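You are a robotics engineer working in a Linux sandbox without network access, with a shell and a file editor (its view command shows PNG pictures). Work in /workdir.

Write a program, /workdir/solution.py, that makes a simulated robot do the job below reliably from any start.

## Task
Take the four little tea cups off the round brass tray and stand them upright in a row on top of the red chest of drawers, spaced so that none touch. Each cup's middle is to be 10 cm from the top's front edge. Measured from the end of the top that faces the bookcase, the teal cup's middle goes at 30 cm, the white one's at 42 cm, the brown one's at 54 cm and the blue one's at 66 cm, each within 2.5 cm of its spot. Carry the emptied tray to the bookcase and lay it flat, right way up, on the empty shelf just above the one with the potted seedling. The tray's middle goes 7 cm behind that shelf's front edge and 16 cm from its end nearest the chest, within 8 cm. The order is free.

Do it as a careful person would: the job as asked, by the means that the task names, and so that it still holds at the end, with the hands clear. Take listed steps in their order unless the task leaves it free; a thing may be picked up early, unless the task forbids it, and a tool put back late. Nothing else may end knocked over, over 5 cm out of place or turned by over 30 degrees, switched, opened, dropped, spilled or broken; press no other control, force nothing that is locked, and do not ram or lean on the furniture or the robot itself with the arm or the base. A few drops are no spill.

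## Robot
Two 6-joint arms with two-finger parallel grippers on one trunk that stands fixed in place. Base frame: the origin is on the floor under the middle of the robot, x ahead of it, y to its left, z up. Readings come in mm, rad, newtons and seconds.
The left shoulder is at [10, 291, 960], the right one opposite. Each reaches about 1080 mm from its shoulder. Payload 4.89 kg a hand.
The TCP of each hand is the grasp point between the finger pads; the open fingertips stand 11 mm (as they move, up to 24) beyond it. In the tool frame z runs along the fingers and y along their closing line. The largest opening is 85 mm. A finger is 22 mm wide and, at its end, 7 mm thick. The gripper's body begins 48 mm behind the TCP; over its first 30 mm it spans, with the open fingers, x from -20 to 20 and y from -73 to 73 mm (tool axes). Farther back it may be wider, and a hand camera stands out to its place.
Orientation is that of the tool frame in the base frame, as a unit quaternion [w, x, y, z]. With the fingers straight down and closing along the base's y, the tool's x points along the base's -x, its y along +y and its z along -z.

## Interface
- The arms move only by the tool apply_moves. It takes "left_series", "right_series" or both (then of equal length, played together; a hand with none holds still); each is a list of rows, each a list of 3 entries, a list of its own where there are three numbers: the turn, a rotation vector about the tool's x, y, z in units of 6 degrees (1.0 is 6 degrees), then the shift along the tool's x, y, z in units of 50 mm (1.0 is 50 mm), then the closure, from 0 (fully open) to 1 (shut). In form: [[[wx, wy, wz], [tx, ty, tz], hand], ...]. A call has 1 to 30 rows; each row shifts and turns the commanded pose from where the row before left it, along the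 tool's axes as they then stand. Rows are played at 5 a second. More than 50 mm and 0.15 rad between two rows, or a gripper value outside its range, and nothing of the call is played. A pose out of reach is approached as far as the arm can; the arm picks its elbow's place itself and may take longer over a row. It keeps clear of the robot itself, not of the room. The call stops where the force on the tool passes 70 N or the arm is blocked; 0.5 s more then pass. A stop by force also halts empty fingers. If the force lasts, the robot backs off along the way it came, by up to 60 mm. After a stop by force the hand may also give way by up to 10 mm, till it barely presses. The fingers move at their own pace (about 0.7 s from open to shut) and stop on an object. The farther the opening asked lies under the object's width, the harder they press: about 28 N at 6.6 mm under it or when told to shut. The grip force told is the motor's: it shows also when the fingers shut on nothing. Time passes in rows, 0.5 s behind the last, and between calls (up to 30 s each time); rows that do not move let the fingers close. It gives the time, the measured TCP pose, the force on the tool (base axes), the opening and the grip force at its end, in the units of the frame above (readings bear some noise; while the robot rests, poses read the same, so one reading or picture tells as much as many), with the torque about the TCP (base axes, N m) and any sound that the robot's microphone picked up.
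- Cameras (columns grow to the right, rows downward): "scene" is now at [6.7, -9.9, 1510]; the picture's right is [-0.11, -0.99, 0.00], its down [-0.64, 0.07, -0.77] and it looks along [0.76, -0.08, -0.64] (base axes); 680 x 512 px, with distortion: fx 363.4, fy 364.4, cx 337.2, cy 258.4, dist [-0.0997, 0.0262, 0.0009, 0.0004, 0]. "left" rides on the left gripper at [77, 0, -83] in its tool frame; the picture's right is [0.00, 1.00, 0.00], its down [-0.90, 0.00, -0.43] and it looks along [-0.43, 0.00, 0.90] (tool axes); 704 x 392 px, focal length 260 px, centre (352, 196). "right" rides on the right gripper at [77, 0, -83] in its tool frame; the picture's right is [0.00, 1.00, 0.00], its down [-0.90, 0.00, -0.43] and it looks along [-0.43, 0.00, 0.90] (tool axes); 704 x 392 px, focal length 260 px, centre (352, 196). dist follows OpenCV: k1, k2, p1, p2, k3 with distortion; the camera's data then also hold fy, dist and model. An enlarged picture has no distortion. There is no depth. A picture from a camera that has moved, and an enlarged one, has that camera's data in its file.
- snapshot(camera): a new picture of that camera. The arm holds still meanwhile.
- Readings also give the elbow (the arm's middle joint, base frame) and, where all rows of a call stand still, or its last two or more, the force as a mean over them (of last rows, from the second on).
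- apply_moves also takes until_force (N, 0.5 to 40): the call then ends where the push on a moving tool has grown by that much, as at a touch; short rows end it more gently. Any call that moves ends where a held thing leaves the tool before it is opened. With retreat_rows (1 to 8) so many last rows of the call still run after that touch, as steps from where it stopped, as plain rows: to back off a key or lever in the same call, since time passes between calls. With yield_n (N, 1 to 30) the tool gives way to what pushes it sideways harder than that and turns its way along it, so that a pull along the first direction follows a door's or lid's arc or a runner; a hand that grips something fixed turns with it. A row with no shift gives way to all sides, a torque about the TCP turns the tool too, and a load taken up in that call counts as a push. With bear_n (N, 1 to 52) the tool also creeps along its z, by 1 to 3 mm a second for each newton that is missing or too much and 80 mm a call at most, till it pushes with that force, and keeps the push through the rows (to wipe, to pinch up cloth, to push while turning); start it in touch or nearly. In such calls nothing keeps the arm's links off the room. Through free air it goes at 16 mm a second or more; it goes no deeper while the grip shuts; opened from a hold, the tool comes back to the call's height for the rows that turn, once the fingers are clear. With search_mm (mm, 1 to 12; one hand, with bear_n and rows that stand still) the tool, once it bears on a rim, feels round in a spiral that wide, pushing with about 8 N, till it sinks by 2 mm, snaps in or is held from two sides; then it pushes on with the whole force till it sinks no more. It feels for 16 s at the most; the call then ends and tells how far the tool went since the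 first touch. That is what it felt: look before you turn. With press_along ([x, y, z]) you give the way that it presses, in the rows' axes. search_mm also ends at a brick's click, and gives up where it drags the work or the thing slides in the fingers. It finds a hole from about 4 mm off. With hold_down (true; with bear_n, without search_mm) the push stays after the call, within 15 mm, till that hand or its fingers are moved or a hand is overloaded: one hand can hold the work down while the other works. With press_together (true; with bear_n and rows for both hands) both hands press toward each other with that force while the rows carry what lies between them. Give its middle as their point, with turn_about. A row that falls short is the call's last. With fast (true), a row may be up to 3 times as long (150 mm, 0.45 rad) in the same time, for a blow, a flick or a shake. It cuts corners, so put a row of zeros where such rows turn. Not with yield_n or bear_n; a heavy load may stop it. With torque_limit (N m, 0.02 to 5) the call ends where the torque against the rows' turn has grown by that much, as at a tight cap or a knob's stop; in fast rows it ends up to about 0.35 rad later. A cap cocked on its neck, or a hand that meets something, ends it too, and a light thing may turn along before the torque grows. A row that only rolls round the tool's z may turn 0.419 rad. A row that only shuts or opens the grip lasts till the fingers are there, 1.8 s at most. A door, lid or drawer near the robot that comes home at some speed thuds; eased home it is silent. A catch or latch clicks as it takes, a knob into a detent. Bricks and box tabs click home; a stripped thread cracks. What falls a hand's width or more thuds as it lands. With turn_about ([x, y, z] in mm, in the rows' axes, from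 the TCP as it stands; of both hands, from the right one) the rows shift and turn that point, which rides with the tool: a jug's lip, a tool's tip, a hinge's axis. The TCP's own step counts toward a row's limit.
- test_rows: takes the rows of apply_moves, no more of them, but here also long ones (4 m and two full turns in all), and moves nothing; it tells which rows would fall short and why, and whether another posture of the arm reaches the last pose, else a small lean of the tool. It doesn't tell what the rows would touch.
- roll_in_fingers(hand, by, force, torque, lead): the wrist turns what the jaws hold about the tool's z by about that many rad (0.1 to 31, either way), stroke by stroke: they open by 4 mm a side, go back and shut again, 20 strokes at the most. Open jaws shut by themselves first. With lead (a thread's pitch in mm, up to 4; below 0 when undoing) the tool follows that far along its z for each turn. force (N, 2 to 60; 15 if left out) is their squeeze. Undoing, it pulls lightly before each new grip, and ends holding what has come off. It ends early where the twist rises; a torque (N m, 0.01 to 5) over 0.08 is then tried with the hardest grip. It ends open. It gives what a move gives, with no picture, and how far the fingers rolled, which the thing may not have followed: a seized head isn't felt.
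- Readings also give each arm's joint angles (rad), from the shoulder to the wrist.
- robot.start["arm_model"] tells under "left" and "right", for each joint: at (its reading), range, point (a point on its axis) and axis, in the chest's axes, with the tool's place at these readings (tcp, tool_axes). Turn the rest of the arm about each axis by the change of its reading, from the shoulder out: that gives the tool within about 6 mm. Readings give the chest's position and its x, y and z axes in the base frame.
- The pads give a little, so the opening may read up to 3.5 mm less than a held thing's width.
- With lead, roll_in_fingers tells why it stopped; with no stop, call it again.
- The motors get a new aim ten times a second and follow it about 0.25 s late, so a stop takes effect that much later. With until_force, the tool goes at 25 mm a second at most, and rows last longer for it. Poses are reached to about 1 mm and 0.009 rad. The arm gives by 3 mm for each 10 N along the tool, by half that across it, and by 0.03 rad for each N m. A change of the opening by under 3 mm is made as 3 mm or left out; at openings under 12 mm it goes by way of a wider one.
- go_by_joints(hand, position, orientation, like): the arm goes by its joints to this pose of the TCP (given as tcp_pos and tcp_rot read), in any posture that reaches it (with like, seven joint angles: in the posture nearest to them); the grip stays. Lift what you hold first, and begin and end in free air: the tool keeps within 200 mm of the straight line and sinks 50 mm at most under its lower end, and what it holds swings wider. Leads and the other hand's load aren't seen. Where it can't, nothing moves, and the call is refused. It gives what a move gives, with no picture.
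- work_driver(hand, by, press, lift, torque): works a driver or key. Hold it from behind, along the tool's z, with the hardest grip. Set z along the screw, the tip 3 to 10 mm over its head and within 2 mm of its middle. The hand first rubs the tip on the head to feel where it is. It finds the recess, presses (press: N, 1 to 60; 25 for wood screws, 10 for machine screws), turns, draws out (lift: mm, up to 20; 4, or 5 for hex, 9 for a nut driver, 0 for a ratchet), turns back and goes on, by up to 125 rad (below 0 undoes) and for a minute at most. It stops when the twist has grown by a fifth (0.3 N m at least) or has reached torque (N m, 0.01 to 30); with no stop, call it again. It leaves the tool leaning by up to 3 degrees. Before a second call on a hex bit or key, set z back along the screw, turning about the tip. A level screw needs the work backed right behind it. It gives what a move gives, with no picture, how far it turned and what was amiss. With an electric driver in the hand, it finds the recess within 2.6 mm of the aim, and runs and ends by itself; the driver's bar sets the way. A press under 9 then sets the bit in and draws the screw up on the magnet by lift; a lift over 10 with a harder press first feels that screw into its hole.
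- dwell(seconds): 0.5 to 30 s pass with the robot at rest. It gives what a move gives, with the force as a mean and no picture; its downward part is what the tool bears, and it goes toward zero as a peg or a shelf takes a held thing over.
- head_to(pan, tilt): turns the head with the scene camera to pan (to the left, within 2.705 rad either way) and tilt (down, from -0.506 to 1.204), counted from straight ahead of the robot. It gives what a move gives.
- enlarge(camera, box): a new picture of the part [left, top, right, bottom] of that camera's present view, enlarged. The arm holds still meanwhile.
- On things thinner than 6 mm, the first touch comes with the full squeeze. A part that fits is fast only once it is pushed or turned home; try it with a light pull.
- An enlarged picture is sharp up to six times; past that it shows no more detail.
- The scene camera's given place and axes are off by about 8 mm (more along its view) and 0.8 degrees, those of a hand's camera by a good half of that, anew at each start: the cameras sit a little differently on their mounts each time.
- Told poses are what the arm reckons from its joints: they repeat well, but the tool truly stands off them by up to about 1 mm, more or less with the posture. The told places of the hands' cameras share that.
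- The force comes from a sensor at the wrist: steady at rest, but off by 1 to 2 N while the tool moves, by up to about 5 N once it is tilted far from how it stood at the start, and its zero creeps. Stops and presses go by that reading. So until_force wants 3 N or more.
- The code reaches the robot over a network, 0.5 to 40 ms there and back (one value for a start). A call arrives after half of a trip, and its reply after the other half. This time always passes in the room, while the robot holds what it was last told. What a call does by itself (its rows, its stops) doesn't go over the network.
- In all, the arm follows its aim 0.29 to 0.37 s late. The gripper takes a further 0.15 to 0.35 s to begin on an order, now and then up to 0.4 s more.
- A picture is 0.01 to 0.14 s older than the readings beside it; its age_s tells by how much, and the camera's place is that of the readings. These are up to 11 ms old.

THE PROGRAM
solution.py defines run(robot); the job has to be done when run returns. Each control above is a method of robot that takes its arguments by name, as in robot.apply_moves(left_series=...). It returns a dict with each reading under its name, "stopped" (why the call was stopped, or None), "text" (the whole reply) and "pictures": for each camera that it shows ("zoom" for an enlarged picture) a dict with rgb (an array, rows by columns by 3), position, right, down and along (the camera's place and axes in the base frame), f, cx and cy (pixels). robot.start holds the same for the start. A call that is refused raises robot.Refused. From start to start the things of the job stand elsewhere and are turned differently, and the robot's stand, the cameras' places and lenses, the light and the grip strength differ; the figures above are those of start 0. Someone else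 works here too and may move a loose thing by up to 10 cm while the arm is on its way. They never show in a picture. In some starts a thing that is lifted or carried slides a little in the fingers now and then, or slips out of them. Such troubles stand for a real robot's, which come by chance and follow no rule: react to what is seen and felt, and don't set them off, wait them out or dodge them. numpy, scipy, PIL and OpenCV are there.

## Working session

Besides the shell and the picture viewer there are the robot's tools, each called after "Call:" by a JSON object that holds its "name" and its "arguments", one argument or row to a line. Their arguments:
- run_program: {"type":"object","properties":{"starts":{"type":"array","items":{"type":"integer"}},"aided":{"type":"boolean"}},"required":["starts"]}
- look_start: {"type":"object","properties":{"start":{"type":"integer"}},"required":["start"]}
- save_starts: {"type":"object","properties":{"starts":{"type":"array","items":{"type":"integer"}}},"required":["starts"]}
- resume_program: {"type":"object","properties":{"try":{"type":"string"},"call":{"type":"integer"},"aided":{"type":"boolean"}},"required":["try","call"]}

Start 0 reads:
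time_s: 0.0
left_tcp_pos: [352.7, 162.3, 1300.7]
left_tcp_rot: [0.0, -0.003, 1.0, 0.0]
left_wrist_force: [0.0, 0.0, 0.0]
left_ft_torque: [0.0, 0.0, 0.0]
left_gripper_width: 85.1
left_finger_force: 0.0
left_joint angles: [0.372, -0.209, 0.0, 1.34, 1.131, 1.571, 0.377]
left_elbow: [-25.0, 446.0, 1376.0]
right_tcp_pos: [354.0, -158.9, 1299.8]
right_tcp_rot: [0.0, 0.0, 1.0, 0.0]
right_wrist_force: [0.0, 0.0, 0.0]
right_ft_torque: [0.0, 0.0, 0.0]
right_gripper_width: 85.1
right_finger_force: 0.1
right_joint angles: [0.379, -0.204, 0.0, 1.339, 1.134, 1.571, 0.377]
right_elbow: [-22.1, -445.0, 1376.0]
chest position: [0.1, 0.1, 960.0]
chest axes: [[1.0, 0.0004, 0.0], [-0.0004, 1.0, 0.0], [0.0, 0.0, 1.0]]
head pan, tilt: [-0.106, 0.695]
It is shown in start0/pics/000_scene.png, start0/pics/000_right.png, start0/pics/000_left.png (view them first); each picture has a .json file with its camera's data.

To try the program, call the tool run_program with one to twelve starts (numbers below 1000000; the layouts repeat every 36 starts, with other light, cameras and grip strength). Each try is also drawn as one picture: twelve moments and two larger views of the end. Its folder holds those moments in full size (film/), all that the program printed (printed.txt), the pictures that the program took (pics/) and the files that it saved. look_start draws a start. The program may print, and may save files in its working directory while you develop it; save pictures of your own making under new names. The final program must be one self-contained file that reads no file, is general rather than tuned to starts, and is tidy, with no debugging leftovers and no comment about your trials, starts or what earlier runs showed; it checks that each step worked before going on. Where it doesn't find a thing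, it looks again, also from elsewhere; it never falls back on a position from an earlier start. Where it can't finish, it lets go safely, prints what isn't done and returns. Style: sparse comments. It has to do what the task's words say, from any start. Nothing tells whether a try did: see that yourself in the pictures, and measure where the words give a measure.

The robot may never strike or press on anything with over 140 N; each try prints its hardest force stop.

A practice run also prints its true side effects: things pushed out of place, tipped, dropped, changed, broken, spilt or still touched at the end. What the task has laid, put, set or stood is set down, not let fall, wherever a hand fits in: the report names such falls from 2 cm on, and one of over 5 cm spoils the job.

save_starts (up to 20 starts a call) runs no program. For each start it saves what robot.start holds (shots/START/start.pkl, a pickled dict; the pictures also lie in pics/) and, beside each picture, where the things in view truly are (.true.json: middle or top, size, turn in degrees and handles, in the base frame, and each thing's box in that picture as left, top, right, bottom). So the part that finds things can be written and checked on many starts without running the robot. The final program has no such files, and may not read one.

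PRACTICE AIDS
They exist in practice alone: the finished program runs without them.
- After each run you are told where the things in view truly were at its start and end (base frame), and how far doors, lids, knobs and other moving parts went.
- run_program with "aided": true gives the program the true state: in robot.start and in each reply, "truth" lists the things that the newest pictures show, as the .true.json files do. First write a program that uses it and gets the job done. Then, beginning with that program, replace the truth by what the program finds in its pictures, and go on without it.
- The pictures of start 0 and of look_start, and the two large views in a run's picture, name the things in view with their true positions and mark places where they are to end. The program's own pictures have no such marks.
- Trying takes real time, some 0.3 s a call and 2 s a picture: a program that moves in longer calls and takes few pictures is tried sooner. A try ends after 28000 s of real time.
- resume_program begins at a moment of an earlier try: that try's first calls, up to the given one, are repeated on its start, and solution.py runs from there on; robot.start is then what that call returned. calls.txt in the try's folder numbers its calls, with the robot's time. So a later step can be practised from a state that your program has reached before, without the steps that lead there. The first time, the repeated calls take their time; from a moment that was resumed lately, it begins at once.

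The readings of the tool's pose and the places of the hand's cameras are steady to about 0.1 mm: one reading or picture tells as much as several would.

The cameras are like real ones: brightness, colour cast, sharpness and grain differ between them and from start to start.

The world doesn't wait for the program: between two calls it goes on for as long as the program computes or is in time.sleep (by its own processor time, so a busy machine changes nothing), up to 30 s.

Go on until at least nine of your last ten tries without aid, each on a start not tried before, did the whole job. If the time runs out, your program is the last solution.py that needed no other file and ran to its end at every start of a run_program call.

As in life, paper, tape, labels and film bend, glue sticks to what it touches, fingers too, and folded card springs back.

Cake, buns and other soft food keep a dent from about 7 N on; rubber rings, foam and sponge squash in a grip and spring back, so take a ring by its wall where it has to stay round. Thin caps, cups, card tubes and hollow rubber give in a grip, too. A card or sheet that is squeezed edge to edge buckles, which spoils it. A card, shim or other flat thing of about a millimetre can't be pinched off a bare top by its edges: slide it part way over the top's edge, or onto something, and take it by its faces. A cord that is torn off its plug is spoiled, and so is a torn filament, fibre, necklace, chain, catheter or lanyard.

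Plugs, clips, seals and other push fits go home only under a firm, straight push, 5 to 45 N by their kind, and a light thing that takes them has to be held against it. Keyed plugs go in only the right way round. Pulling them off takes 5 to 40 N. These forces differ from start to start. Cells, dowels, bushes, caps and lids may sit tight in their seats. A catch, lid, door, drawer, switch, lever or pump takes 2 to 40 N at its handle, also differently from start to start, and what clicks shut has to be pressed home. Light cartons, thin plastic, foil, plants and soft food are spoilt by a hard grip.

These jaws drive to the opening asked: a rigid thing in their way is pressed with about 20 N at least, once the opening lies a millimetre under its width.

```bash
cd /workdir; ls -laR . | head -50; cat start0/pics/*.json; nproc; free -g; python3 -c "import cv2, scipy, numpy; print(cv2.__version__, scipy.__version__, numpy.__version__)"; pip list 2>/dev/null
```

```text
.:
total 16
drwxr-xr-x  4 agent agent 4096 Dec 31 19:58 .
drwxr-xr-x 22 root  root  4096 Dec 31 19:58 ..
drwxr-xr-x  2 agent agent 4096 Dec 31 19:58 pics
drwxr-xr-x  3 agent agent 4096 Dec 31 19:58 start0

./pics:
total 8
drwxr-xr-x 2 agent agent 4096 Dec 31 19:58 .
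drwxr-xr-x 4 agent agent 4096 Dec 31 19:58 ..

./start0:
total 12
drwxr-xr-x 3 agent agent 4096 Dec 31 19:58 .
drwxr-xr-x 4 agent agent 4096 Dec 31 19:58 ..
drwxr-xr-x 2 agent agent 4096 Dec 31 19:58 pics

./start0/pics:
total 1296
drwxr-xr-x 2 agent agent   4096 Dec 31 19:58 .
drwxr-xr-x 3 agent agent   4096 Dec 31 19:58 ..
-rw-r--r-- 1 agent agent    194 Jan  1  1970 000_left.json
-rw-r--r-- 1 agent agent 404634 Jan  1  1970 000_left.png
-rw-r--r-- 1 agent agent    191 Jan  1  1970 000_right.json
-rw-r--r-- 1 agent agent 438050 Jan  1  1970 000_right.png
-rw-r--r-- 1 agent agent    272 Jan  1  1970 000_scene.json
-rw-r--r-- 1 agent agent 461434 Jan  1  1970 000_scene.png
{"position": [276.3, 161.8, 1384.2], "right": [-0.0052, 1.0, -0.0007], "down": [0.9019, 0.0051, 0.4318], "along": [0.4318, 0.0017, -0.9019], "f": 260.1, "cx": 352.0, "cy": 196.0, "age_s": 0.086}{"position": [277.3, -159.5, 1381.6], "right": [-0.0002, 1.0, 0.0003], "down": [0.9023, 0.0, 0.4312], "along": [0.4312, 0.0004, -0.9023], "f": 260.1, "cx": 352.0, "cy": 196.0, "age_s": 0.112}{"position": [6.7, -9.9, 1510.0], "right": [-0.1055, -0.9944, 0.0], "down": [-0.6359, 0.0675, -0.7688], "along": [0.7645, -0.0811, -0.6395], "f": 363.4, "cx": 337.2, "cy": 258.4, "fy": 364.4, "dist": [-0.0997, 0.0262, 0.0009, 0.0004, 0], "model": "radial", "age_s": 0.112}2
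               total        used        free      shared  buff/cache   available
Mem:               3           0           3           0           0           3
Swap:              0           0           0
4.12.0 1.16.1 2.3.5
```

View /workdir/start0/pics/000_scene.png

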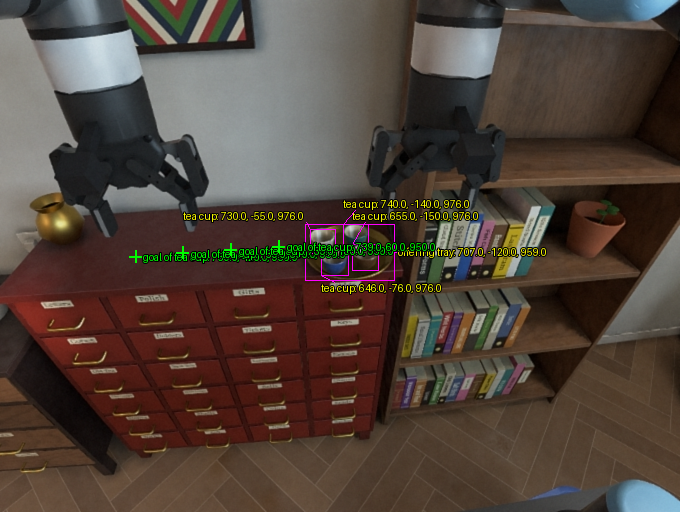

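View /workdir/start0/pics/000_left.png

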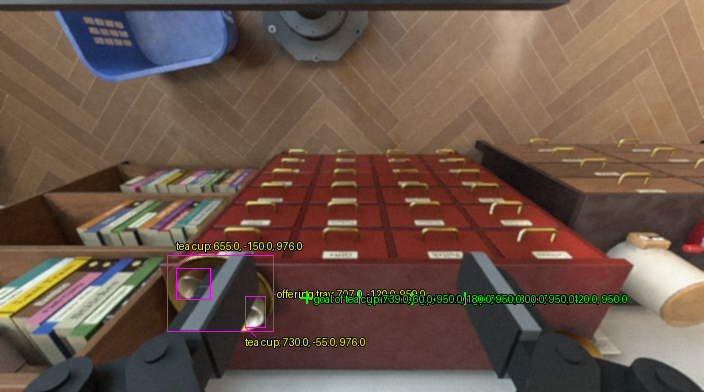

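View /workdir/start0/pics/000_right.png

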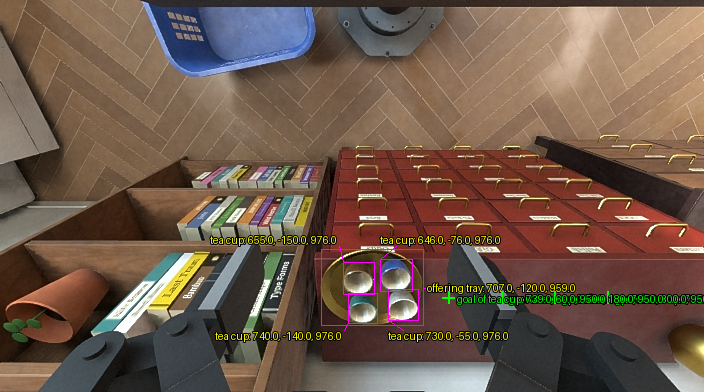

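Call:
{"name": "save_starts", "arguments": {
  "starts": [0,1,2,3,4,5,6,7,8,9,10,11,12,13,14,15,16,17,18,19]
}}

```text
shots/0: start.pkl, pics/000_scene.true.json, pics/000_right.true.json, pics/000_left.true.json
shots/1: start.pkl, pics/000_scene.true.json, pics/000_right.true.json, pics/000_left.true.json
shots/2: start.pkl, pics/000_scene.true.json, pics/000_right.true.json, pics/000_left.true.json
shots/3: start.pkl, pics/000_scene.true.json, pics/000_right.true.json, pics/000_left.true.json
shots/4: start.pkl, pics/000_scene.true.json, pics/000_right.true.json, pics/000_left.true.json
shots/5: start.pkl, pics/000_scene.true.json, pics/000_right.true.json, pics/000_left.true.json
shots/6: start.pkl, pics/000_scene.true.json, pics/000_right.true.json, pics/000_left.true.json
shots/7: start.pkl, pics/000_scene.true.json, pics/000_right.true.json, pics/000_left.true.json
shots/8: start.pkl, pics/000_scene.true.json, pics/000_right.true.json, pics/000_left.true.json
shots/9: start.pkl, pics/000_scene.true.json, pics/000_right.true.json, pics/000_left.true.json
shots/10: start.pkl, pics/000_scene.true.json, pics/000_right.true.json, pics/000_left.true.json
shots/11: start.pkl, pics/000_scene.true.json, pics/000_right.true.json, pics/000_left.true.json
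shots/12: start.pkl, pics/000_scene.true.json, pics/000_right.true.json, pics/000_left.true.json
shots/13: start.pkl, pics/000_scene.true.json, pics/000_right.true.json, pics/000_left.true.json
shots/14: start.pkl, pics/000_scene.true.json, pics/000_right.true.json, pics/000_left.true.json
shots/15: start.pkl, pics/000_scene.true.json, pics/000_right.true.json, pics/000_left.true.json
shots/16: start.pkl, pics/000_scene.true.json, pics/000_right.true.json, pics/000_left.true.json
shots/17: start.pkl, pics/000_scene.true.json, pics/000_right.true.json, pics/000_left.true.json
shots/18: start.pkl, pics/000_scene.true.json, pics/000_right.true.json, pics/000_left.true.json
shots/19: start.pkl, pics/000_scene.true.json, pics/000_right.true.json, pics/000_left.true.json
```

Call:
{"name": "look_start", "arguments": {
  "start": 1
}}

```text
time_s: 0.0
left_tcp_pos: [379.4, 83.0, 1300.0]
left_tcp_rot: [0.0, -0.001, 1.0, 0.0]
left_wrist_force: [0.0, 0.0, 0.0]
left_ft_torque: [0.0, 0.0, 0.0]
left_gripper_width: 85.2
left_finger_force: 0.1
left_joint angles: [0.52, -0.035, 0.0, 1.192, 1.157, 1.571, 0.52]
left_elbow: [43.9, 420.9, 1385.0]
right_tcp_pos: [351.1, -165.4, 1333.6]
right_tcp_rot: [0.001, -0.001, 1.0, 0.001]
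right_wrist_force: [0.0, 0.0, 0.0]
right_ft_torque: [0.0, 0.0, 0.0]
right_gripper_width: 85.2
right_finger_force: 0.2
right_joint angles: [0.365, -0.182, 0.0, 1.223, 1.045, 1.571, 0.363]
right_elbow: [-14.1, -440.9, 1377.9]
chest position: [0.1, 0.2, 959.8]
chest axes: [[1.0, 0.0004, 0.0], [-0.0004, 1.0, 0.0], [0.0, 0.0, 1.0]]
head pan, tilt: [0.035, 0.833]
pictures: runs/002_start1/pics/000_scene.png, runs/002_start1/pics/000_right.png, runs/002_start1/pics/000_left.png
```

Call:
{"name": "save_starts", "arguments": {
  "starts": [20,21,22,23,24,25,26,27,28,29,30,31,32,33,34,35,36,37]
}}

```text
shots/20: start.pkl, pics/000_scene.true.json, pics/000_right.true.json, pics/000_left.true.json
shots/21: start.pkl, pics/000_scene.true.json, pics/000_right.true.json, pics/000_left.true.json
shots/22: start.pkl, pics/000_scene.true.json, pics/000_right.true.json, pics/000_left.true.json
shots/23: start.pkl, pics/000_scene.true.json, pics/000_right.true.json, pics/000_left.true.json
shots/24: start.pkl, pics/000_scene.true.json, pics/000_right.true.json, pics/000_left.true.json
shots/25: start.pkl, pics/000_scene.true.json, pics/000_right.true.json, pics/000_left.true.json
shots/26: start.pkl, pics/000_scene.true.json, pics/000_right.true.json, pics/000_left.true.json
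shots/27: start.pkl, pics/000_scene.true.json, pics/000_right.true.json, pics/000_left.true.json
shots/28: start.pkl, pics/000_scene.true.json, pics/000_right.true.json, pics/000_left.true.json
shots/29: start.pkl, pics/000_scene.true.json, pics/000_right.true.json, pics/000_left.true.json
shots/30: start.pkl, pics/000_scene.true.json, pics/000_right.true.json, pics/000_left.true.json
shots/31: start.pkl, pics/000_scene.true.json, pics/000_right.true.json, pics/000_left.true.json
shots/32: start.pkl, pics/000_scene.true.json, pics/000_right.true.json, pics/000_left.true.json
shots/33: start.pkl, pics/000_scene.true.json, pics/000_right.true.json, pics/000_left.true.json
shots/34: start.pkl, pics/000_scene.true.json, pics/000_right.true.json, pics/000_left.true.json
shots/35: start.pkl, pics/000_scene.true.json, pics/000_right.true.json, pics/000_left.true.json
shots/36: start.pkl, pics/000_scene.true.json, pics/000_right.true.json, pics/000_left.true.json
shots/37: start.pkl, pics/000_scene.true.json, pics/000_right.true.json, pics/000_left.true.json
```

```bash
cd /workdir; ls -R shots/0; cat shots/0/pics/*.true.json; python3 -c "
import pickle, numpy as np
d=pickle.load(open('shots/0/start.pkl','rb'))
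for k,v in d.items():
    if k=='pictures':
        for c,p in v.items(): print(c,{kk:(vv.shape if hasattr(vv,'shape') and kk=='rgb' else vv) for kk,vv in p.items()})
    else: print(repr(k),':',v)
"
```

```text
shots/0:
pics
start.pkl

shots/0/pics:
000_left.json
000_left.png
000_left.true.json
000_right.json
000_right.png
000_right.true.json
000_scene.json
000_scene.png
000_scene.true.json
{"time_s": 0.0, "things": [{"name": "tea cup", "centre": [646.0, -76.0, 976.0], "size": [62.0, 62.0, 43.0], "yaw": 90.0, "tilt": 0, "foot_top_z": [955.0, 998.0]}, {"name": "apothecary chest top", "top": [817.0, 250.0, 950.0], "size": [920.0, 300.0], "yaw": -90.0}, {"name": "tea cup", "centre": [655.0, -150.0, 976.0], "size": [62.0, 62.0, 43.0], "yaw": 90.0, "tilt": 0, "foot_top_z": [955.0, 998.0], "box": [176, 268, 210, 299]}, {"name": "tea cup", "centre": [730.0, -55.0, 976.0], "size": [62.0, 62.0, 43.0], "yaw": 90.0, "tilt": 0, "foot_top_z": [955.0, 998.0], "box": [245, 296, 265, 327]}, {"name": "tea cup", "centre": [740.0, -140.0, 976.0], "size": [62.0, 62.0, 43.0], "yaw": 90.0, "tilt": 0, "foot_top_z": [955.0, 998.0]}, {"name": "offering tray", "centre": [707.0, -120.0, 959.0], "size": [220.0, 220.0, 19.0], "yaw": 90.0, "tilt": 0, "foot_top_z": [950.0, 969.0], "box": [167, 255, 273, 331]}, {"name": "bookcase fourth shelf", "top": [842.0, -690.0, 1140.0], "size": [740.0, 250.0], "yaw": -90.0}]}{"time_s": 0.0, "things": [{"name": "tea cup", "centre": [646.0, -76.0, 976.0], "size": [62.0, 62.0, 43.0], "yaw": 90.0, "tilt": 0, "foot_top_z": [955.0, 998.0], "box": [380, 259, 412, 291]}, {"name": "apothecary chest top", "top": [817.0, 250.0, 950.0], "size": [920.0, 300.0], "yaw": -90.0}, {"name": "tea cup", "centre": [655.0, -150.0, 976.0], "size": [62.0, 62.0, 43.0], "yaw": 90.0, "tilt":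 0, "foot_top_z": [955.0, 998.0], "box": [343, 262, 374, 294]}, {"name": "tea cup", "centre": [730.0, -55.0, 976.0], "size": [62.0, 62.0, 43.0], "yaw": 90.0, "tilt": 0, "foot_top_z": [955.0, 998.0], "box": [388, 289, 418, 320]}, {"name": "tea cup", "centre": [740.0, -140.0, 976.0], "size": [62.0, 62.0, 43.0], "yaw": 90.0, "tilt": 0, "foot_top_z": [955.0, 998.0], "box": [348, 293, 377, 323]}, {"name": "offering tray", "centre": [707.0, -120.0, 959.0], "size": [220.0, 220.0, 19.0], "yaw": 90.0, "tilt": 0, "foot_top_z": [950.0, 969.0], "box": [321, 249, 423, 325]}, {"name": "bookcase fourth shelf", "top": [842.0, -690.0, 1140.0], "size": [740.0, 250.0], "yaw": -90.0}]}{"time_s": 0.0, "things": [{"name": "tea cup", "centre": [646.0, -76.0, 976.0], "size": [62.0, 62.0, 43.0], "yaw": 90.0, "tilt": 0, "foot_top_z": [955.0, 998.0], "box": [321, 248, 348, 275]}, {"name": "apothecary chest top", "top": [817.0, 250.0, 950.0], "size": [920.0, 300.0], "yaw": -90.0}, {"name": "tea cup", "centre": [655.0, -150.0, 976.0], "size": [62.0, 62.0, 43.0], "yaw": 90.0, "tilt": 0, "foot_top_z": [955.0, 998.0], "box": [352, 244, 378, 270]}, {"name": "tea cup", "centre": [730.0, -55.0, 976.0], "size": [62.0, 62.0, 43.0], "yaw": 90.0, "tilt": 0, "foot_top_z": [955.0, 998.0], "box": [310, 229, 335, 253]}, {"name": "tea cup", "centre": [740.0, -140.0, 976.0], "size": [62.0, 62.0, 43.0], "yaw": 90.0, "tilt": 0, "foot_top_z": [955.0, 998.0], "box": [343, 224, 368, 248]}, {"name": "offering tray", "centre": [707.0, -120.0, 959.0], "size": [220.0, 220.0, 19.0], "yaw": 90.0, "tilt": 0, "foot_top_z": [950.0, 969.0], "box": [305, 224, 394, 280]}, {"name": "bookcase fourth shelf", "top": [842.0, -690.0, 1140.0], "size": [740.0, 250.0], "yaw": -90.0}]}'stopped' : None
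'text' : time_s: 0.0
left_tcp_pos: [352.7, 162.3, 1300.7]
left_tcp_rot: [0.0, -0.003, 1.0, 0.0]
left_wrist_force: [0.0, 0.0, 0.0]
left_ft_torque: [0.0, 0.0, 0.0]
left_gripper_width: 85.1
left_finger_force: 0.0
left_joint angles: [0.372, -0.209, 0.0, 1.34, 1.131, 1.571, 0.377]
left_elbow: [-25.0, 446.0, 1376.0]
right_tcp_pos: [354.0, -158.9, 1299.8]
right_tcp_rot: [0.0, 0.0, 1.0, 0.0]
right_wrist_force: [0.0, 0.0, 0.0]
right_ft_torque: [0.0, 0.0, 0.0]
right_gripper_width: 85.1
right_finger_force: 0.1
right_joint angles: [0.379, -0.204, 0.0, 1.339, 1.134, 1.571, 0.377]
right_elbow: [-22.1, -445.0, 1376.0]
chest position: [0.1, 0.1, 960.0]
chest axes: [[1.0, 0.0004, 0.0], [-0.0004, 1.0, 0.0], [0.0, 0.0, 1.0]]
head pan, tilt: [-0.106, 0.695]
'time_s' : 0.0
'left_tcp_pos' : [352.7, 162.3, 1300.7]
'left_tcp_rot' : [0.0, -0.003, 1.0, 0.0]
'left_wrist_force' : [0.0, 0.0, 0.0]
'left_ft_torque' : [0.0, 0.0, 0.0]
'left_gripper_width' : 85.1
'left_finger_force' : 0.0
'left_joint angles' : [0.372, -0.209, 0.0, 1.34, 1.131, 1.571, 0.377]
'left_elbow' : [-25.0, 446.0, 1376.0]
'right_tcp_pos' : [354.0, -158.9, 1299.8]
'right_tcp_rot' : [0.0, 0.0, 1.0, 0.0]
'right_wrist_force' : [0.0, 0.0, 0.0]
'right_ft_torque' : [0.0, 0.0, 0.0]
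'right_gripper_width' : 85.1
'right_finger_force' : 0.1
'right_joint angles' : [0.379, -0.204, 0.0, 1.339, 1.134, 1.571, 0.377]
'right_elbow' : [-22.1, -445.0, 1376.0]
'chest position' : [0.1, 0.1, 960.0]
'chest axes' : [[1.0, 0.0004, 0.0], [-0.0004, 1.0, 0.0], [0.0, 0.0, 1.0]]
'head pan, tilt' : [-0.106, 0.695]
scene {'position': array([   6.7,   -9.9, 1510. ]), 'right': array([-0.1055, -0.9944,  0.    ]), 'down': array([-0.6359,  0.0675, -0.7688]), 'along': array([ 0.7645, -0.0811, -0.6395]), 'f': 363.4, 'cx': 337.2, 'cy': 258.4, 'fy': 364.4, 'dist': array([-0.0997,  0.0262,  0.0009,  0.0004,  0.    ]), 'model': 'radial', 'age_s': 0.112, 'rgb': (512, 680, 3)}
right {'position': array([ 277.3, -159.5, 1381.6]), 'right': array([-2.e-04,  1.e+00,  3.e-04]), 'down': array([0.9023, 0.    , 0.4312]), 'along': array([ 4.312e-01,  4.000e-04, -9.023e-01]), 'f': 260.1, 'cx': 352.0, 'cy': 196.0, 'age_s': 0.112, 'rgb': (392, 704, 3)}
left {'position': array([ 276.3,  161.8, 1384.2]), 'right': array([-5.2e-03,  1.0e+00, -7.0e-04]), 'down': array([0.9019, 0.0051, 0.4318]), 'along': array([ 0.4318,  0.0017, -0.9019]), 'f': 260.1, 'cx': 352.0, 'cy': 196.0, 'age_s': 0.086, 'rgb': (392, 704, 3)}
'arm_model' : {'left': {'at': [0.37123, -0.20996, 0.0, 1.34076, 1.13167, 1.57027, 0.37682], 'range': [[-2.96706, 2.96706], [-1.65806, 1.95477], [0.0, 0.0], [0.03491, 2.86234], [-1.15192, 4.76475], [-2.96706, 2.96706], [-3.05433, 3.05433]], 'point': [[60.0, 420.0, 0.0], [9.9, 291.4, 0.0], [9.9, 291.4, 0.0], [-25.1, 445.6, 415.7], [305.5, 316.9, 582.6], [259.4, 198.6, 582.6], [352.6, 162.2, 482.7]], 'axis': [[0.0, 0.0, -1.0], [0.3628, 0.9319, 0.0], [0.0, 0.0, 0.0], [0.3628, 0.9319, 0.0], [-0.3628, -0.9319, 0.0], [0.9319, -0.3628, 0.0008], [-0.0006, 0.0008, 1.0]], 'slides': [False, False, False, False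, False, False, False], 'tcp': [352.7, 162.1, 340.7], 'tool_axes': [[-1.0, -0.0055, -0.0006], [-0.0055, 1.0, -0.0008], [0.0006, -0.0008, -1.0]]}, 'right': {'at': [0.37786, -0.20351, 0.0, 1.33814, 1.13481, 1.57062, 0.37751], 'range': [[-2.96706, 2.96706], [-1.65806, 1.95477], [0.0, 0.0], [0.03491, 2.86234], [-1.15192, 4.76475], [-2.96706, 2.96706], [-3.05433, 3.05433]], 'point': [[60.0, -420.0, 0.0], [9.1, -291.7, 0.0], [9.1, -291.7, 0.0], [-22.4, -445.2, 416.2], [307.8, -314.1, 581.8], [261.0, -196.1, 581.8], [353.9, -159.2, 481.8]], 'axis': [[0.0, 0.0, 1.0], [-0.3689, 0.9295, 0.0], [0.0, 0.0, 0.0], [-0.3689, 0.9295, 0.0], [0.3689, -0.9295, 0.0], [-0.9295, -0.3689, -0.0001], [0.0, 0.0001, -1.0]], 'slides': [False, False, False, False, False, False, False], 'tcp': [353.9, -159.1, 339.8], 'tool_axes': [[-1.0, -0.0003, 0.0], [-0.0003, 1.0, 0.0001], [0.0, 0.0001, -1.0]]}}
```

View /workdir/runs/002_start1/pics/000_scene.png

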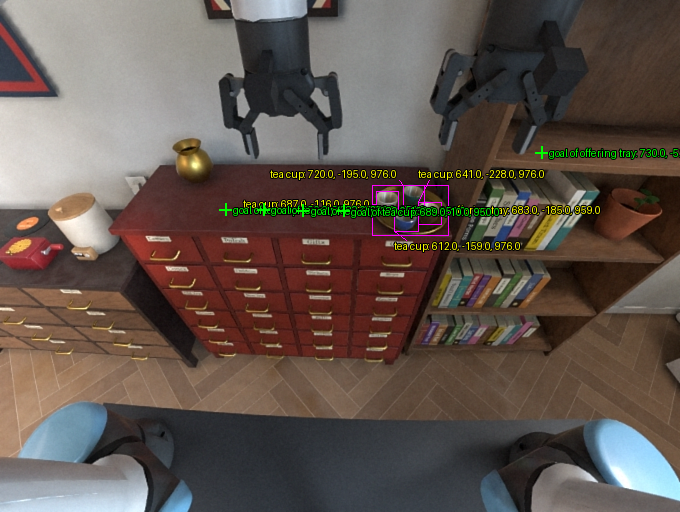

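```bash
cd /workdir; cat > tab.py <<'E'
import json,pickle,numpy as np
for s in range(38):
    th={}
    cups=[]
    for c in ['scene','left','right']:
        for t in json.load(open(f'shots/{s}/pics/000_{c}.true.json'))['things']:
            if t['name']=='tea cup':
                if t['centre'] not in [k['centre'] for k in cups]: cups.append(t)
            else: th[t['name']]=t
    d=pickle.load(open(f'shots/{s}/start.pkl','rb'))
    ch=th.pop('apothecary chest top'); tr=th.pop('offering tray'); 
    print(s,'chest',ch['top'],ch['size'],ch['yaw'],'tray',tr['centre'],tr['size'],tr['yaw'],[(k,v.get('top',v.get('centre')),v['size'],v['yaw']) for k,v in th.items()])
    print('    cups',[(np.round(np.array(c['centre'])-tr['centre']).astype(int).tolist()) for c in cups],{tuple(c['size']) for c in cups}, d['left_tcp_pos'],d['right_tcp_pos'],d['head pan, tilt'])
E
python3 tab.py
python3 - <<'E'
import pickle,numpy as np,cv2
for k in range(3):
    ims=[]
    for s in range(12*k,12*k+12):
        d=pickle.load(open(f'/workdir/shots/{s}/start.pkl','rb'))
        im=d['pictures']['scene']['rgb'][...,::-1].copy()
        im=cv2.resize(im,(510,384),interpolation=cv2.INTER_AREA)
        cv2.putText(im,str(s),(5,25),0,0.9,(0,255,255),2); ims.append(im)
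    cv2.imwrite(f'/workdir/pics/m{k}.png',np.vstack([np.hstack(ims[4*i:4*i+4]) for i in range(3)]))
E
```

```text
0 chest [817.0, 250.0, 950.0] [920.0, 300.0] -90.0 tray [707.0, -120.0, 959.0] [220.0, 220.0, 19.0] 90.0 [('bookcase fourth shelf', [842.0, -690.0, 1140.0], [740.0, 250.0], -90.0)]
    cups [[-61, 44, 17], [-52, -30, 17], [23, 65, 17], [33, -20, 17]] {(62.0, 62.0, 43.0)} [352.7, 162.3, 1300.7] [354.0, -158.9, 1299.8] [-0.106, 0.695]
1 chest [767.0, 200.0, 950.0] [920.0, 300.0] -90.0 tray [683.0, -185.0, 959.0] [220.0, 220.0, 19.0] 106.0 [('bookcase fourth shelf', [792.0, -740.0, 1140.0], [740.0, 250.0], -90.0)]
    cups [[-71, 26, 17], [-42, -43, 17], [4, 69, 17], [37, -10, 17]] {(62.0, 62.0, 43.0)} [379.4, 83.0, 1300.0] [351.1, -165.4, 1333.6] [0.035, 0.833]
2 chest [817.0, 200.0, 950.0] [920.0, 300.0] -90.0 tray [716.0, -168.0, 959.0] [220.0, 220.0, 19.0] 168.0 [('bookcase fourth shelf', [842.0, -740.0, 1140.0], [740.0, 250.0], -90.0)]
    cups [[-56, -50, 17], [18, -57, 17], [-59, 36, 17], [26, 28, 17]] {(62.0, 62.0, 43.0)} [377.1, 90.5, 1359.2] [399.9, -255.0, 1300.0] [0.089, 0.569]
3 chest [767.0, 250.0, 950.0] [920.0, 300.0] -90.0 tray [671.0, -157.0, 959.0] [220.0, 220.0, 19.0] 71.0 [('bookcase fourth shelf', [792.0, -690.0, 1140.0], [740.0, 250.0], -90.0)]
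    cups [[-43, 62, 17], [-59, -11, 17], [43, 54, 17], [25, -29, 17]] {(62.0, 62.0, 43.0)} [369.6, 118.8, 1300.1] [346.6, -174.4, 1345.7] [0.086, 0.663]
4 chest [767.0, 200.0, 950.0] [920.0, 300.0] -90.0 tray [657.0, -170.0, 959.0] [220.0, 220.0, 19.0] 90.0 [('bookcase fourth shelf', [792.0, -740.0, 1140.0], [740.0, 250.0], -90.0)]
    cups [[-60, 44, 17], [-52, -30, 17], [23, 65, 17], [33, -20, 17]] {(62.0, 62.0, 43.0)} [375.4, 97.7, 1300.0] [340.4, -185.6, 1352.7] [0.017, 0.564]
5 chest [767.0, 350.0, 950.0] [920.0, 300.0] -90.0 tray [669.0, -36.0, 959.0] [220.0, 220.0, 19.0] -75.0 [('bookcase fourth shelf', [792.0, -590.0, 1140.0], [740.0, 250.0], -90.0)]
    cups [[70, -27, 17], [43, 43, 17], [-5, -69, 17], [-36, 11, 17]] {(62.0, 62.0, 43.0)} [394.2, 264.0, 1299.8] [369.9, -117.7, 1299.4] [0.108, 0.569]
6 chest [867.0, 250.0, 950.0] [920.0, 300.0] -90.0 tray [772.0, -142.0, 959.0] [220.0, 220.0, 19.0] -157.0 [('bookcase fourth shelf', [892.0, -690.0, 1140.0], [740.0, 250.0], -90.0)]
    cups [[-17, -73, 17], [48, -37, 17], [-69, -4, 17], [6, 38, 17]] {(62.0, 62.0, 43.0)} [369.1, 120.6, 1300.3] [354.7, -157.9, 1335.4] [-0.089, 0.504]
7 chest [867.0, 300.0, 950.0] [920.0, 300.0] -90.0 tray [779.0, -94.0, 959.0] [220.0, 220.0, 19.0] 170.0 [('bookcase fourth shelf', [892.0, -640.0, 1140.0], [740.0, 250.0], -90.0)]
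    cups [[-54, -52, 17], [20, -57, 17], [-60, 34, 17], [26, 29, 17]] {(62.0, 62.0, 43.0)} [363.0, 138.0, 1346.1] [352.7, -162.2, 1300.0] [0.021, 0.475]
8 chest [767.0, 300.0, 950.0] [920.0, 300.0] -90.0 tray [657.0, -70.0, 959.0] [220.0, 220.0, 19.0] 90.0 [('bookcase fourth shelf', [792.0, -640.0, 1140.0], [740.0, 250.0], -90.0)]
    cups [[-61, 44, 17], [-52, -30, 17], [23, 65, 17], [33, -20, 17]] {(62.0, 62.0, 43.0)} [360.8, 142.7, 1300.3] [353.2, -159.7, 1300.4] [-0.051, 0.654]
9 chest [817.0, 300.0, 950.0] [920.0, 300.0] -90.0 tray [729.0, -103.0, 959.0] [220.0, 220.0, 19.0] 82.0 [('bookcase fourth shelf', [842.0, -640.0, 1140.0], [740.0, 250.0], -90.0)]
    cups [[-54, 53, 17], [-56, -22, 17], [32, 61, 17], [29, -24, 17]] {(62.0, 62.0, 43.0)} [346.9, 174.4, 1300.6] [357.3, -152.1, 1335.5] [0.026, 0.627]
10 chest [767.0, 200.0, 950.0] [920.0, 300.0] -90.0 tray [680.0, -184.0, 959.0] [220.0, 220.0, 19.0] -171.0 [('bookcase fourth shelf', [792.0, -740.0, 1140.0], [740.0, 250.0], -90.0)]
    cups [[-34, -67, 17], [38, -47, 17], [-68, 13, 17], [15, 35, 17]] {(62.0, 62.0, 43.0)} [362.7, 138.6, 1330.2] [336.5, -193.6, 1362.3] [0.066, 0.585]
11 chest [767.0, 150.0, 950.0] [920.0, 300.0] -90.0 tray [657.0, -220.0, 959.0] [220.0, 220.0, 19.0] 90.0 [('bookcase fourth shelf', [792.0, -790.0, 1140.0], [740.0, 250.0], -90.0)]
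    cups [[-61, 44, 17], [-52, -30, 17], [23, 65, 17], [33, -20, 17]] {(62.0, 62.0, 43.0)} [366.4, 128.1, 1300.1] [321.0, -218.0, 1353.8] [-0.019, 0.778]
12 chest [817.0, 250.0, 950.0] [920.0, 300.0] -90.0 tray [722.0, -146.0, 959.0] [220.0, 220.0, 19.0] -103.0 [('bookcase fourth shelf', [842.0, -690.0, 1140.0], [740.0, 250.0], -90.0)]
    cups [[50, -56, 17], [58, 18, 17], [-36, -58, 17], [-28, 27, 17]] {(62.0, 62.0, 43.0)} [358.2, 148.5, 1300.0] [352.0, -163.5, 1299.9] [-0.079, 0.464]
13 chest [817.0, 150.0, 950.0] [920.0, 300.0] -90.0 tray [737.0, -246.0, 959.0] [220.0, 220.0, 19.0] 115.0 [('bookcase fourth shelf', [842.0, -790.0, 1140.0], [740.0, 250.0], -90.0)]
    cups [[-74, 14, 17], [-35, -49, 17], [-7, 68, 17], [38, -4, 17]] {(62.0, 62.0, 43.0)} [367.0, 127.1, 1321.1] [401.0, -253.6, 1300.1] [0.0, 0.653]
14 chest [817.0, 150.0, 950.0] [920.0, 300.0] -90.0 tray [735.0, -255.0, 959.0] [220.0, 220.0, 19.0] 23.0 [('bookcase fourth shelf', [842.0, -790.0, 1140.0], [740.0, 250.0], -90.0)]
    cups [[17, 73, 17], [-48, 37, 17], [69, 4, 17], [-6, -38, 17]] {(62.0, 62.0, 43.0)} [369.9, 117.2, 1299.3] [347.6, -174.3, 1363.8] [-0.005, 0.497]
15 chest [817.0, 300.0, 950.0] [920.0, 300.0] -90.0 tray [707.0, -70.0, 959.0] [220.0, 220.0, 19.0] 90.0 [('bookcase fourth shelf', [842.0, -640.0, 1140.0], [740.0, 250.0], -90.0)]
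    cups [[-61, 44, 17], [-52, -30, 17], [23, 65, 17], [33, -20, 17]] {(62.0, 62.0, 43.0)} [338.3, 189.8, 1299.9] [364.6, -132.6, 1300.2] [0.016, 0.646]
16 chest [767.0, 150.0, 950.0] [920.0, 300.0] -90.0 tray [680.0, -212.0, 959.0] [220.0, 220.0, 19.0] 4.0 [('bookcase fourth shelf', [792.0, -790.0, 1140.0], [740.0, 250.0], -90.0)]
    cups [[40, 64, 17], [-33, 50, 17], [66, -18, 17], [-18, -34, 17]] {(62.0, 62.0, 43.0)} [382.2, 67.2, 1350.4] [340.1, -186.5, 1299.9] [0.042, 0.679]
17 chest [817.0, 250.0, 950.0] [920.0, 300.0] -90.0 tray [707.0, -120.0, 959.0] [220.0, 220.0, 19.0] 90.0 [('bookcase fourth shelf', [842.0, -690.0, 1140.0], [740.0, 250.0], -90.0)]
    cups [[-61, 44, 17], [-52, -30, 17], [23, 65, 17], [33, -20, 17]] {(62.0, 62.0, 43.0)} [367.9, 123.0, 1323.2] [357.3, -151.8, 1299.7] [-0.079, 0.485]
18 chest [767.0, 250.0, 950.0] [920.0, 300.0] -90.0 tray [657.0, -120.0, 959.0] [220.0, 220.0, 19.0] 90.0 [('bookcase fourth shelf', [792.0, -690.0, 1140.0], [740.0, 250.0], -90.0)]
    cups [[-61, 44, 17], [-52, -30, 17], [23, 65, 17], [33, -20, 17]] {(62.0, 62.0, 43.0)} [347.6, 173.2, 1299.7] [352.3, -163.4, 1333.8] [0.077, 0.593]
19 chest [767.0, 200.0, 950.0] [920.0, 300.0] -90.0 tray [670.0, -190.0, 959.0] [220.0, 220.0, 19.0] 166.0 [('bookcase fourth shelf', [792.0, -740.0, 1140.0], [740.0, 250.0], -90.0)]
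    cups [[-57, -48, 17], [17, -58, 17], [-57, 38, 17], [28, 27, 17]] {(62.0, 62.0, 43.0)} [373.2, 106.8, 1299.6] [334.8, -196.5, 1299.7] [0.058, 0.812]
20 chest [817.0, 200.0, 950.0] [920.0, 300.0] -90.0 tray [713.0, -171.0, 959.0] [220.0, 220.0, 19.0] -9.0 []
    cups [[53, 53, 17], [-21, 56, 17], [61, -33, 17], [-25, -29, 17]] {(62.0, 62.0, 43.0)} [375.9, 94.1, 1300.1] [326.6, -209.3, 1356.3] [0.042, 0.485]
21 chest [767.0, 250.0, 950.0] [920.0, 300.0] -90.0 tray [664.0, -158.0, 959.0] [220.0, 220.0, 19.0] 12.0 [('bookcase fourth shelf', [792.0, -690.0, 1140.0], [740.0, 250.0], -90.0)]
    cups [[31, 68, 17], [-40, 45, 17], [69, -9, 17], [-13, -36, 17]] {(62.0, 62.0, 43.0)} [368.9, 120.4, 1342.4] [357.2, -152.0, 1299.8] [0.093, 0.799]
22 chest [767.0, 350.0, 950.0] [920.0, 300.0] -90.0 tray [674.0, -25.0, 959.0] [220.0, 220.0, 19.0] 88.0 [('bookcase fourth shelf', [792.0, -590.0, 1140.0], [740.0, 250.0], -90.0)]
    cups [[-59, 47, 17], [-54, -28, 17], [25, 64, 17], [32, -21, 17]] {(62.0, 62.0, 43.0)} [340.6, 186.2, 1356.3] [369.7, -118.6, 1358.6] [0.154, 0.717]
23 chest [767.0, 300.0, 950.0] [920.0, 300.0] -90.0 tray [680.0, -99.0, 959.0] [220.0, 220.0, 19.0] 25.0 [('bookcase fourth shelf', [792.0, -640.0, 1140.0], [740.0, 250.0], -90.0)]
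    cups [[14, 74, 17], [-49, 35, 17], [69, 7, 17], [-4, -38, 17]] {(62.0, 62.0, 43.0)} [340.5, 185.9, 1300.2] [350.3, -166.0, 1299.9] [0.007, 0.702]
24 chest [767.0, 250.0, 950.0] [920.0, 300.0] -90.0 tray [657.0, -120.0, 959.0] [220.0, 220.0, 19.0] 90.0 []
    cups [[-61, 44, 17], [-52, -30, 17], [23, 65, 17], [33, -20, 17]] {(62.0, 62.0, 43.0)} [351.6, 163.7, 1299.7] [356.5, -153.2, 1300.3] [0.11, 0.56]
25 chest [767.0, 250.0, 950.0] [920.0, 300.0] -90.0 tray [672.0, -133.0, 959.0] [220.0, 220.0, 19.0] -10.0 [('bookcase fourth shelf', [792.0, -690.0, 1140.0], [740.0, 250.0], -90.0)]
    cups [[53, 53, 17], [-21, 57, 17], [60, -33, 17], [-25, -29, 17]] {(62.0, 62.0, 43.0)} [355.3, 156.6, 1352.2] [365.4, -129.0, 1355.6] [0.119, 0.48]
26 chest [817.0, 250.0, 950.0] [920.0, 300.0] -90.0 tray [707.0, -120.0, 959.0] [220.0, 220.0, 19.0] 90.0 [('bookcase fourth shelf', [842.0, -690.0, 1140.0], [740.0, 250.0], -90.0)]
    cups [[-61, 44, 17], [-52, -30, 17], [23, 65, 17], [33, -20, 17]] {(62.0, 62.0, 43.0)} [365.2, 131.9, 1300.2] [342.6, -181.5, 1299.7] [-0.15, 0.761]
27 chest [767.0, 300.0, 950.0] [920.0, 300.0] -90.0 tray [677.0, -56.0, 959.0] [220.0, 220.0, 19.0] -93.0 [('bookcase fourth shelf', [792.0, -640.0, 1140.0], [740.0, 250.0], -90.0)]
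    cups [[58, -47, 17], [54, 27, 17], [-26, -64, 17], [-31, 22, 17]] {(62.0, 62.0, 43.0)} [361.6, 140.7, 1300.1] [368.2, -123.2, 1300.6] [0.035, 0.469]
28 chest [817.0, 300.0, 950.0] [920.0, 300.0] -90.0 tray [724.0, -75.0, 959.0] [220.0, 220.0, 19.0] -174.0 [('bookcase fourth shelf', [842.0, -640.0, 1140.0], [740.0, 250.0], -90.0)]
    cups [[-37, -65, 17], [36, -49, 17], [-67, 15, 17], [16, 35, 17]] {(62.0, 62.0, 43.0)} [337.3, 191.8, 1300.0] [353.9, -160.0, 1299.5] [0.079, 0.473]
29 chest [817.0, 200.0, 950.0] [920.0, 300.0] -90.0 tray [717.0, -175.0, 959.0] [220.0, 220.0, 19.0] 74.0 [('bookcase fourth shelf', [842.0, -740.0, 1140.0], [740.0, 250.0], -90.0)]
    cups [[-47, 59, 17], [-58, -14, 17], [40, 57, 17], [26, -28, 17]] {(62.0, 62.0, 43.0)} [368.9, 120.9, 1338.6] [354.2, -158.1, 1299.7] [0.051, 0.843]
30 chest [767.0, 350.0, 950.0] [920.0, 300.0] -90.0 tray [680.0, -49.0, 959.0] [220.0, 220.0, 19.0] 151.0 [('bookcase fourth shelf', [792.0, -590.0, 1140.0], [740.0, 250.0], -90.0)]
    cups [[-69, -31, 17], [0, -60, 17], [-46, 52, 17], [33, 19, 17]] {(62.0, 62.0, 43.0)} [396.1, 262.1, 1299.4] [372.1, -109.5, 1299.7] [0.012, 0.517]
31 chest [767.0, 300.0, 950.0] [920.0, 300.0] -90.0 tray [672.0, -96.0, 959.0] [220.0, 220.0, 19.0] 3.0 [('bookcase fourth shelf', [792.0, -640.0, 1140.0], [740.0, 250.0], -90.0)]
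    cups [[41, 63, 17], [-33, 51, 17], [66, -19, 17], [-18, -33, 17]] {(62.0, 62.0, 43.0)} [352.3, 162.9, 1300.2] [369.3, -117.4, 1299.5] [-0.051, 0.695]
32 chest [817.0, 200.0, 950.0] [920.0, 300.0] -90.0 tray [721.0, -202.0, 959.0] [220.0, 220.0, 19.0] 170.0 [('bookcase fourth shelf', [842.0, -740.0, 1140.0], [740.0, 250.0], -90.0)]
    cups [[-54, -52, 17], [20, -57, 17], [-60, 34, 17], [26, 29, 17]] {(62.0, 62.0, 43.0)} [379.6, 80.0, 1299.9] [350.5, -167.8, 1300.2] [0.052, 0.606]
33 chest [867.0, 250.0, 950.0] [920.0, 300.0] -90.0 tray [771.0, -154.0, 959.0] [220.0, 220.0, 19.0] 159.0 [('bookcase fourth shelf', [892.0, -690.0, 1140.0], [740.0, 250.0], -90.0)]
    cups [[-63, -41, 17], [9, -60, 17], [-53, 45, 17], [30, 23, 17]] {(62.0, 62.0, 43.0)} [366.5, 127.0, 1300.3] [365.0, -131.2, 1299.7] [-0.082, 0.614]
34 chest [817.0, 150.0, 950.0] [920.0, 300.0] -90.0 tray [728.0, -247.0, 959.0] [220.0, 220.0, 19.0] 117.0 [('bookcase fourth shelf', [842.0, -790.0, 1140.0], [740.0, 250.0], -90.0)]
    cups [[-74, 11, 17], [-33, -50, 17], [-10, 68, 17], [38, -2, 17]] {(62.0, 62.0, 43.0)} [377.7, 89.2, 1300.0] [337.7, -191.8, 1333.9] [0.009, 0.644]
35 chest [817.0, 200.0, 950.0] [920.0, 300.0] -90.0 tray [731.0, -189.0, 959.0] [220.0, 220.0, 19.0] 156.0 [('bookcase fourth shelf', [842.0, -740.0, 1140.0], [740.0, 250.0], -90.0)]
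    cups [[-65, -38, 17], [6, -60, 17], [-50, 47, 17], [32, 22, 17]] {(62.0, 62.0, 43.0)} [369.3, 118.8, 1346.9] [347.3, -172.1, 1352.2] [0.086, 0.703]
36 chest [817.0, 250.0, 950.0] [920.0, 300.0] -90.0 tray [707.0, -120.0, 959.0] [220.0, 220.0, 19.0] 90.0 []
    cups [[-61, 44, 17], [-52, -30, 17], [23, 65, 17], [33, -20, 17]] {(62.0, 62.0, 43.0)} [368.2, 121.5, 1354.3] [339.6, -187.4, 1300.2] [-0.112, 0.7]
37 chest [767.0, 200.0, 950.0] [920.0, 300.0] -90.0 tray [683.0, -185.0, 959.0] [220.0, 220.0, 19.0] 106.0 [('bookcase fourth shelf', [792.0, -740.0, 1140.0], [740.0, 250.0], -90.0)]
    cups [[-71, 25, 17], [-42, -43, 17], [4, 69, 17], [37, -10, 17]] {(62.0, 62.0, 43.0)} [364.2, 134.0, 1300.7] [345.9, -175.3, 1300.1] [0.07, 0.586]
```

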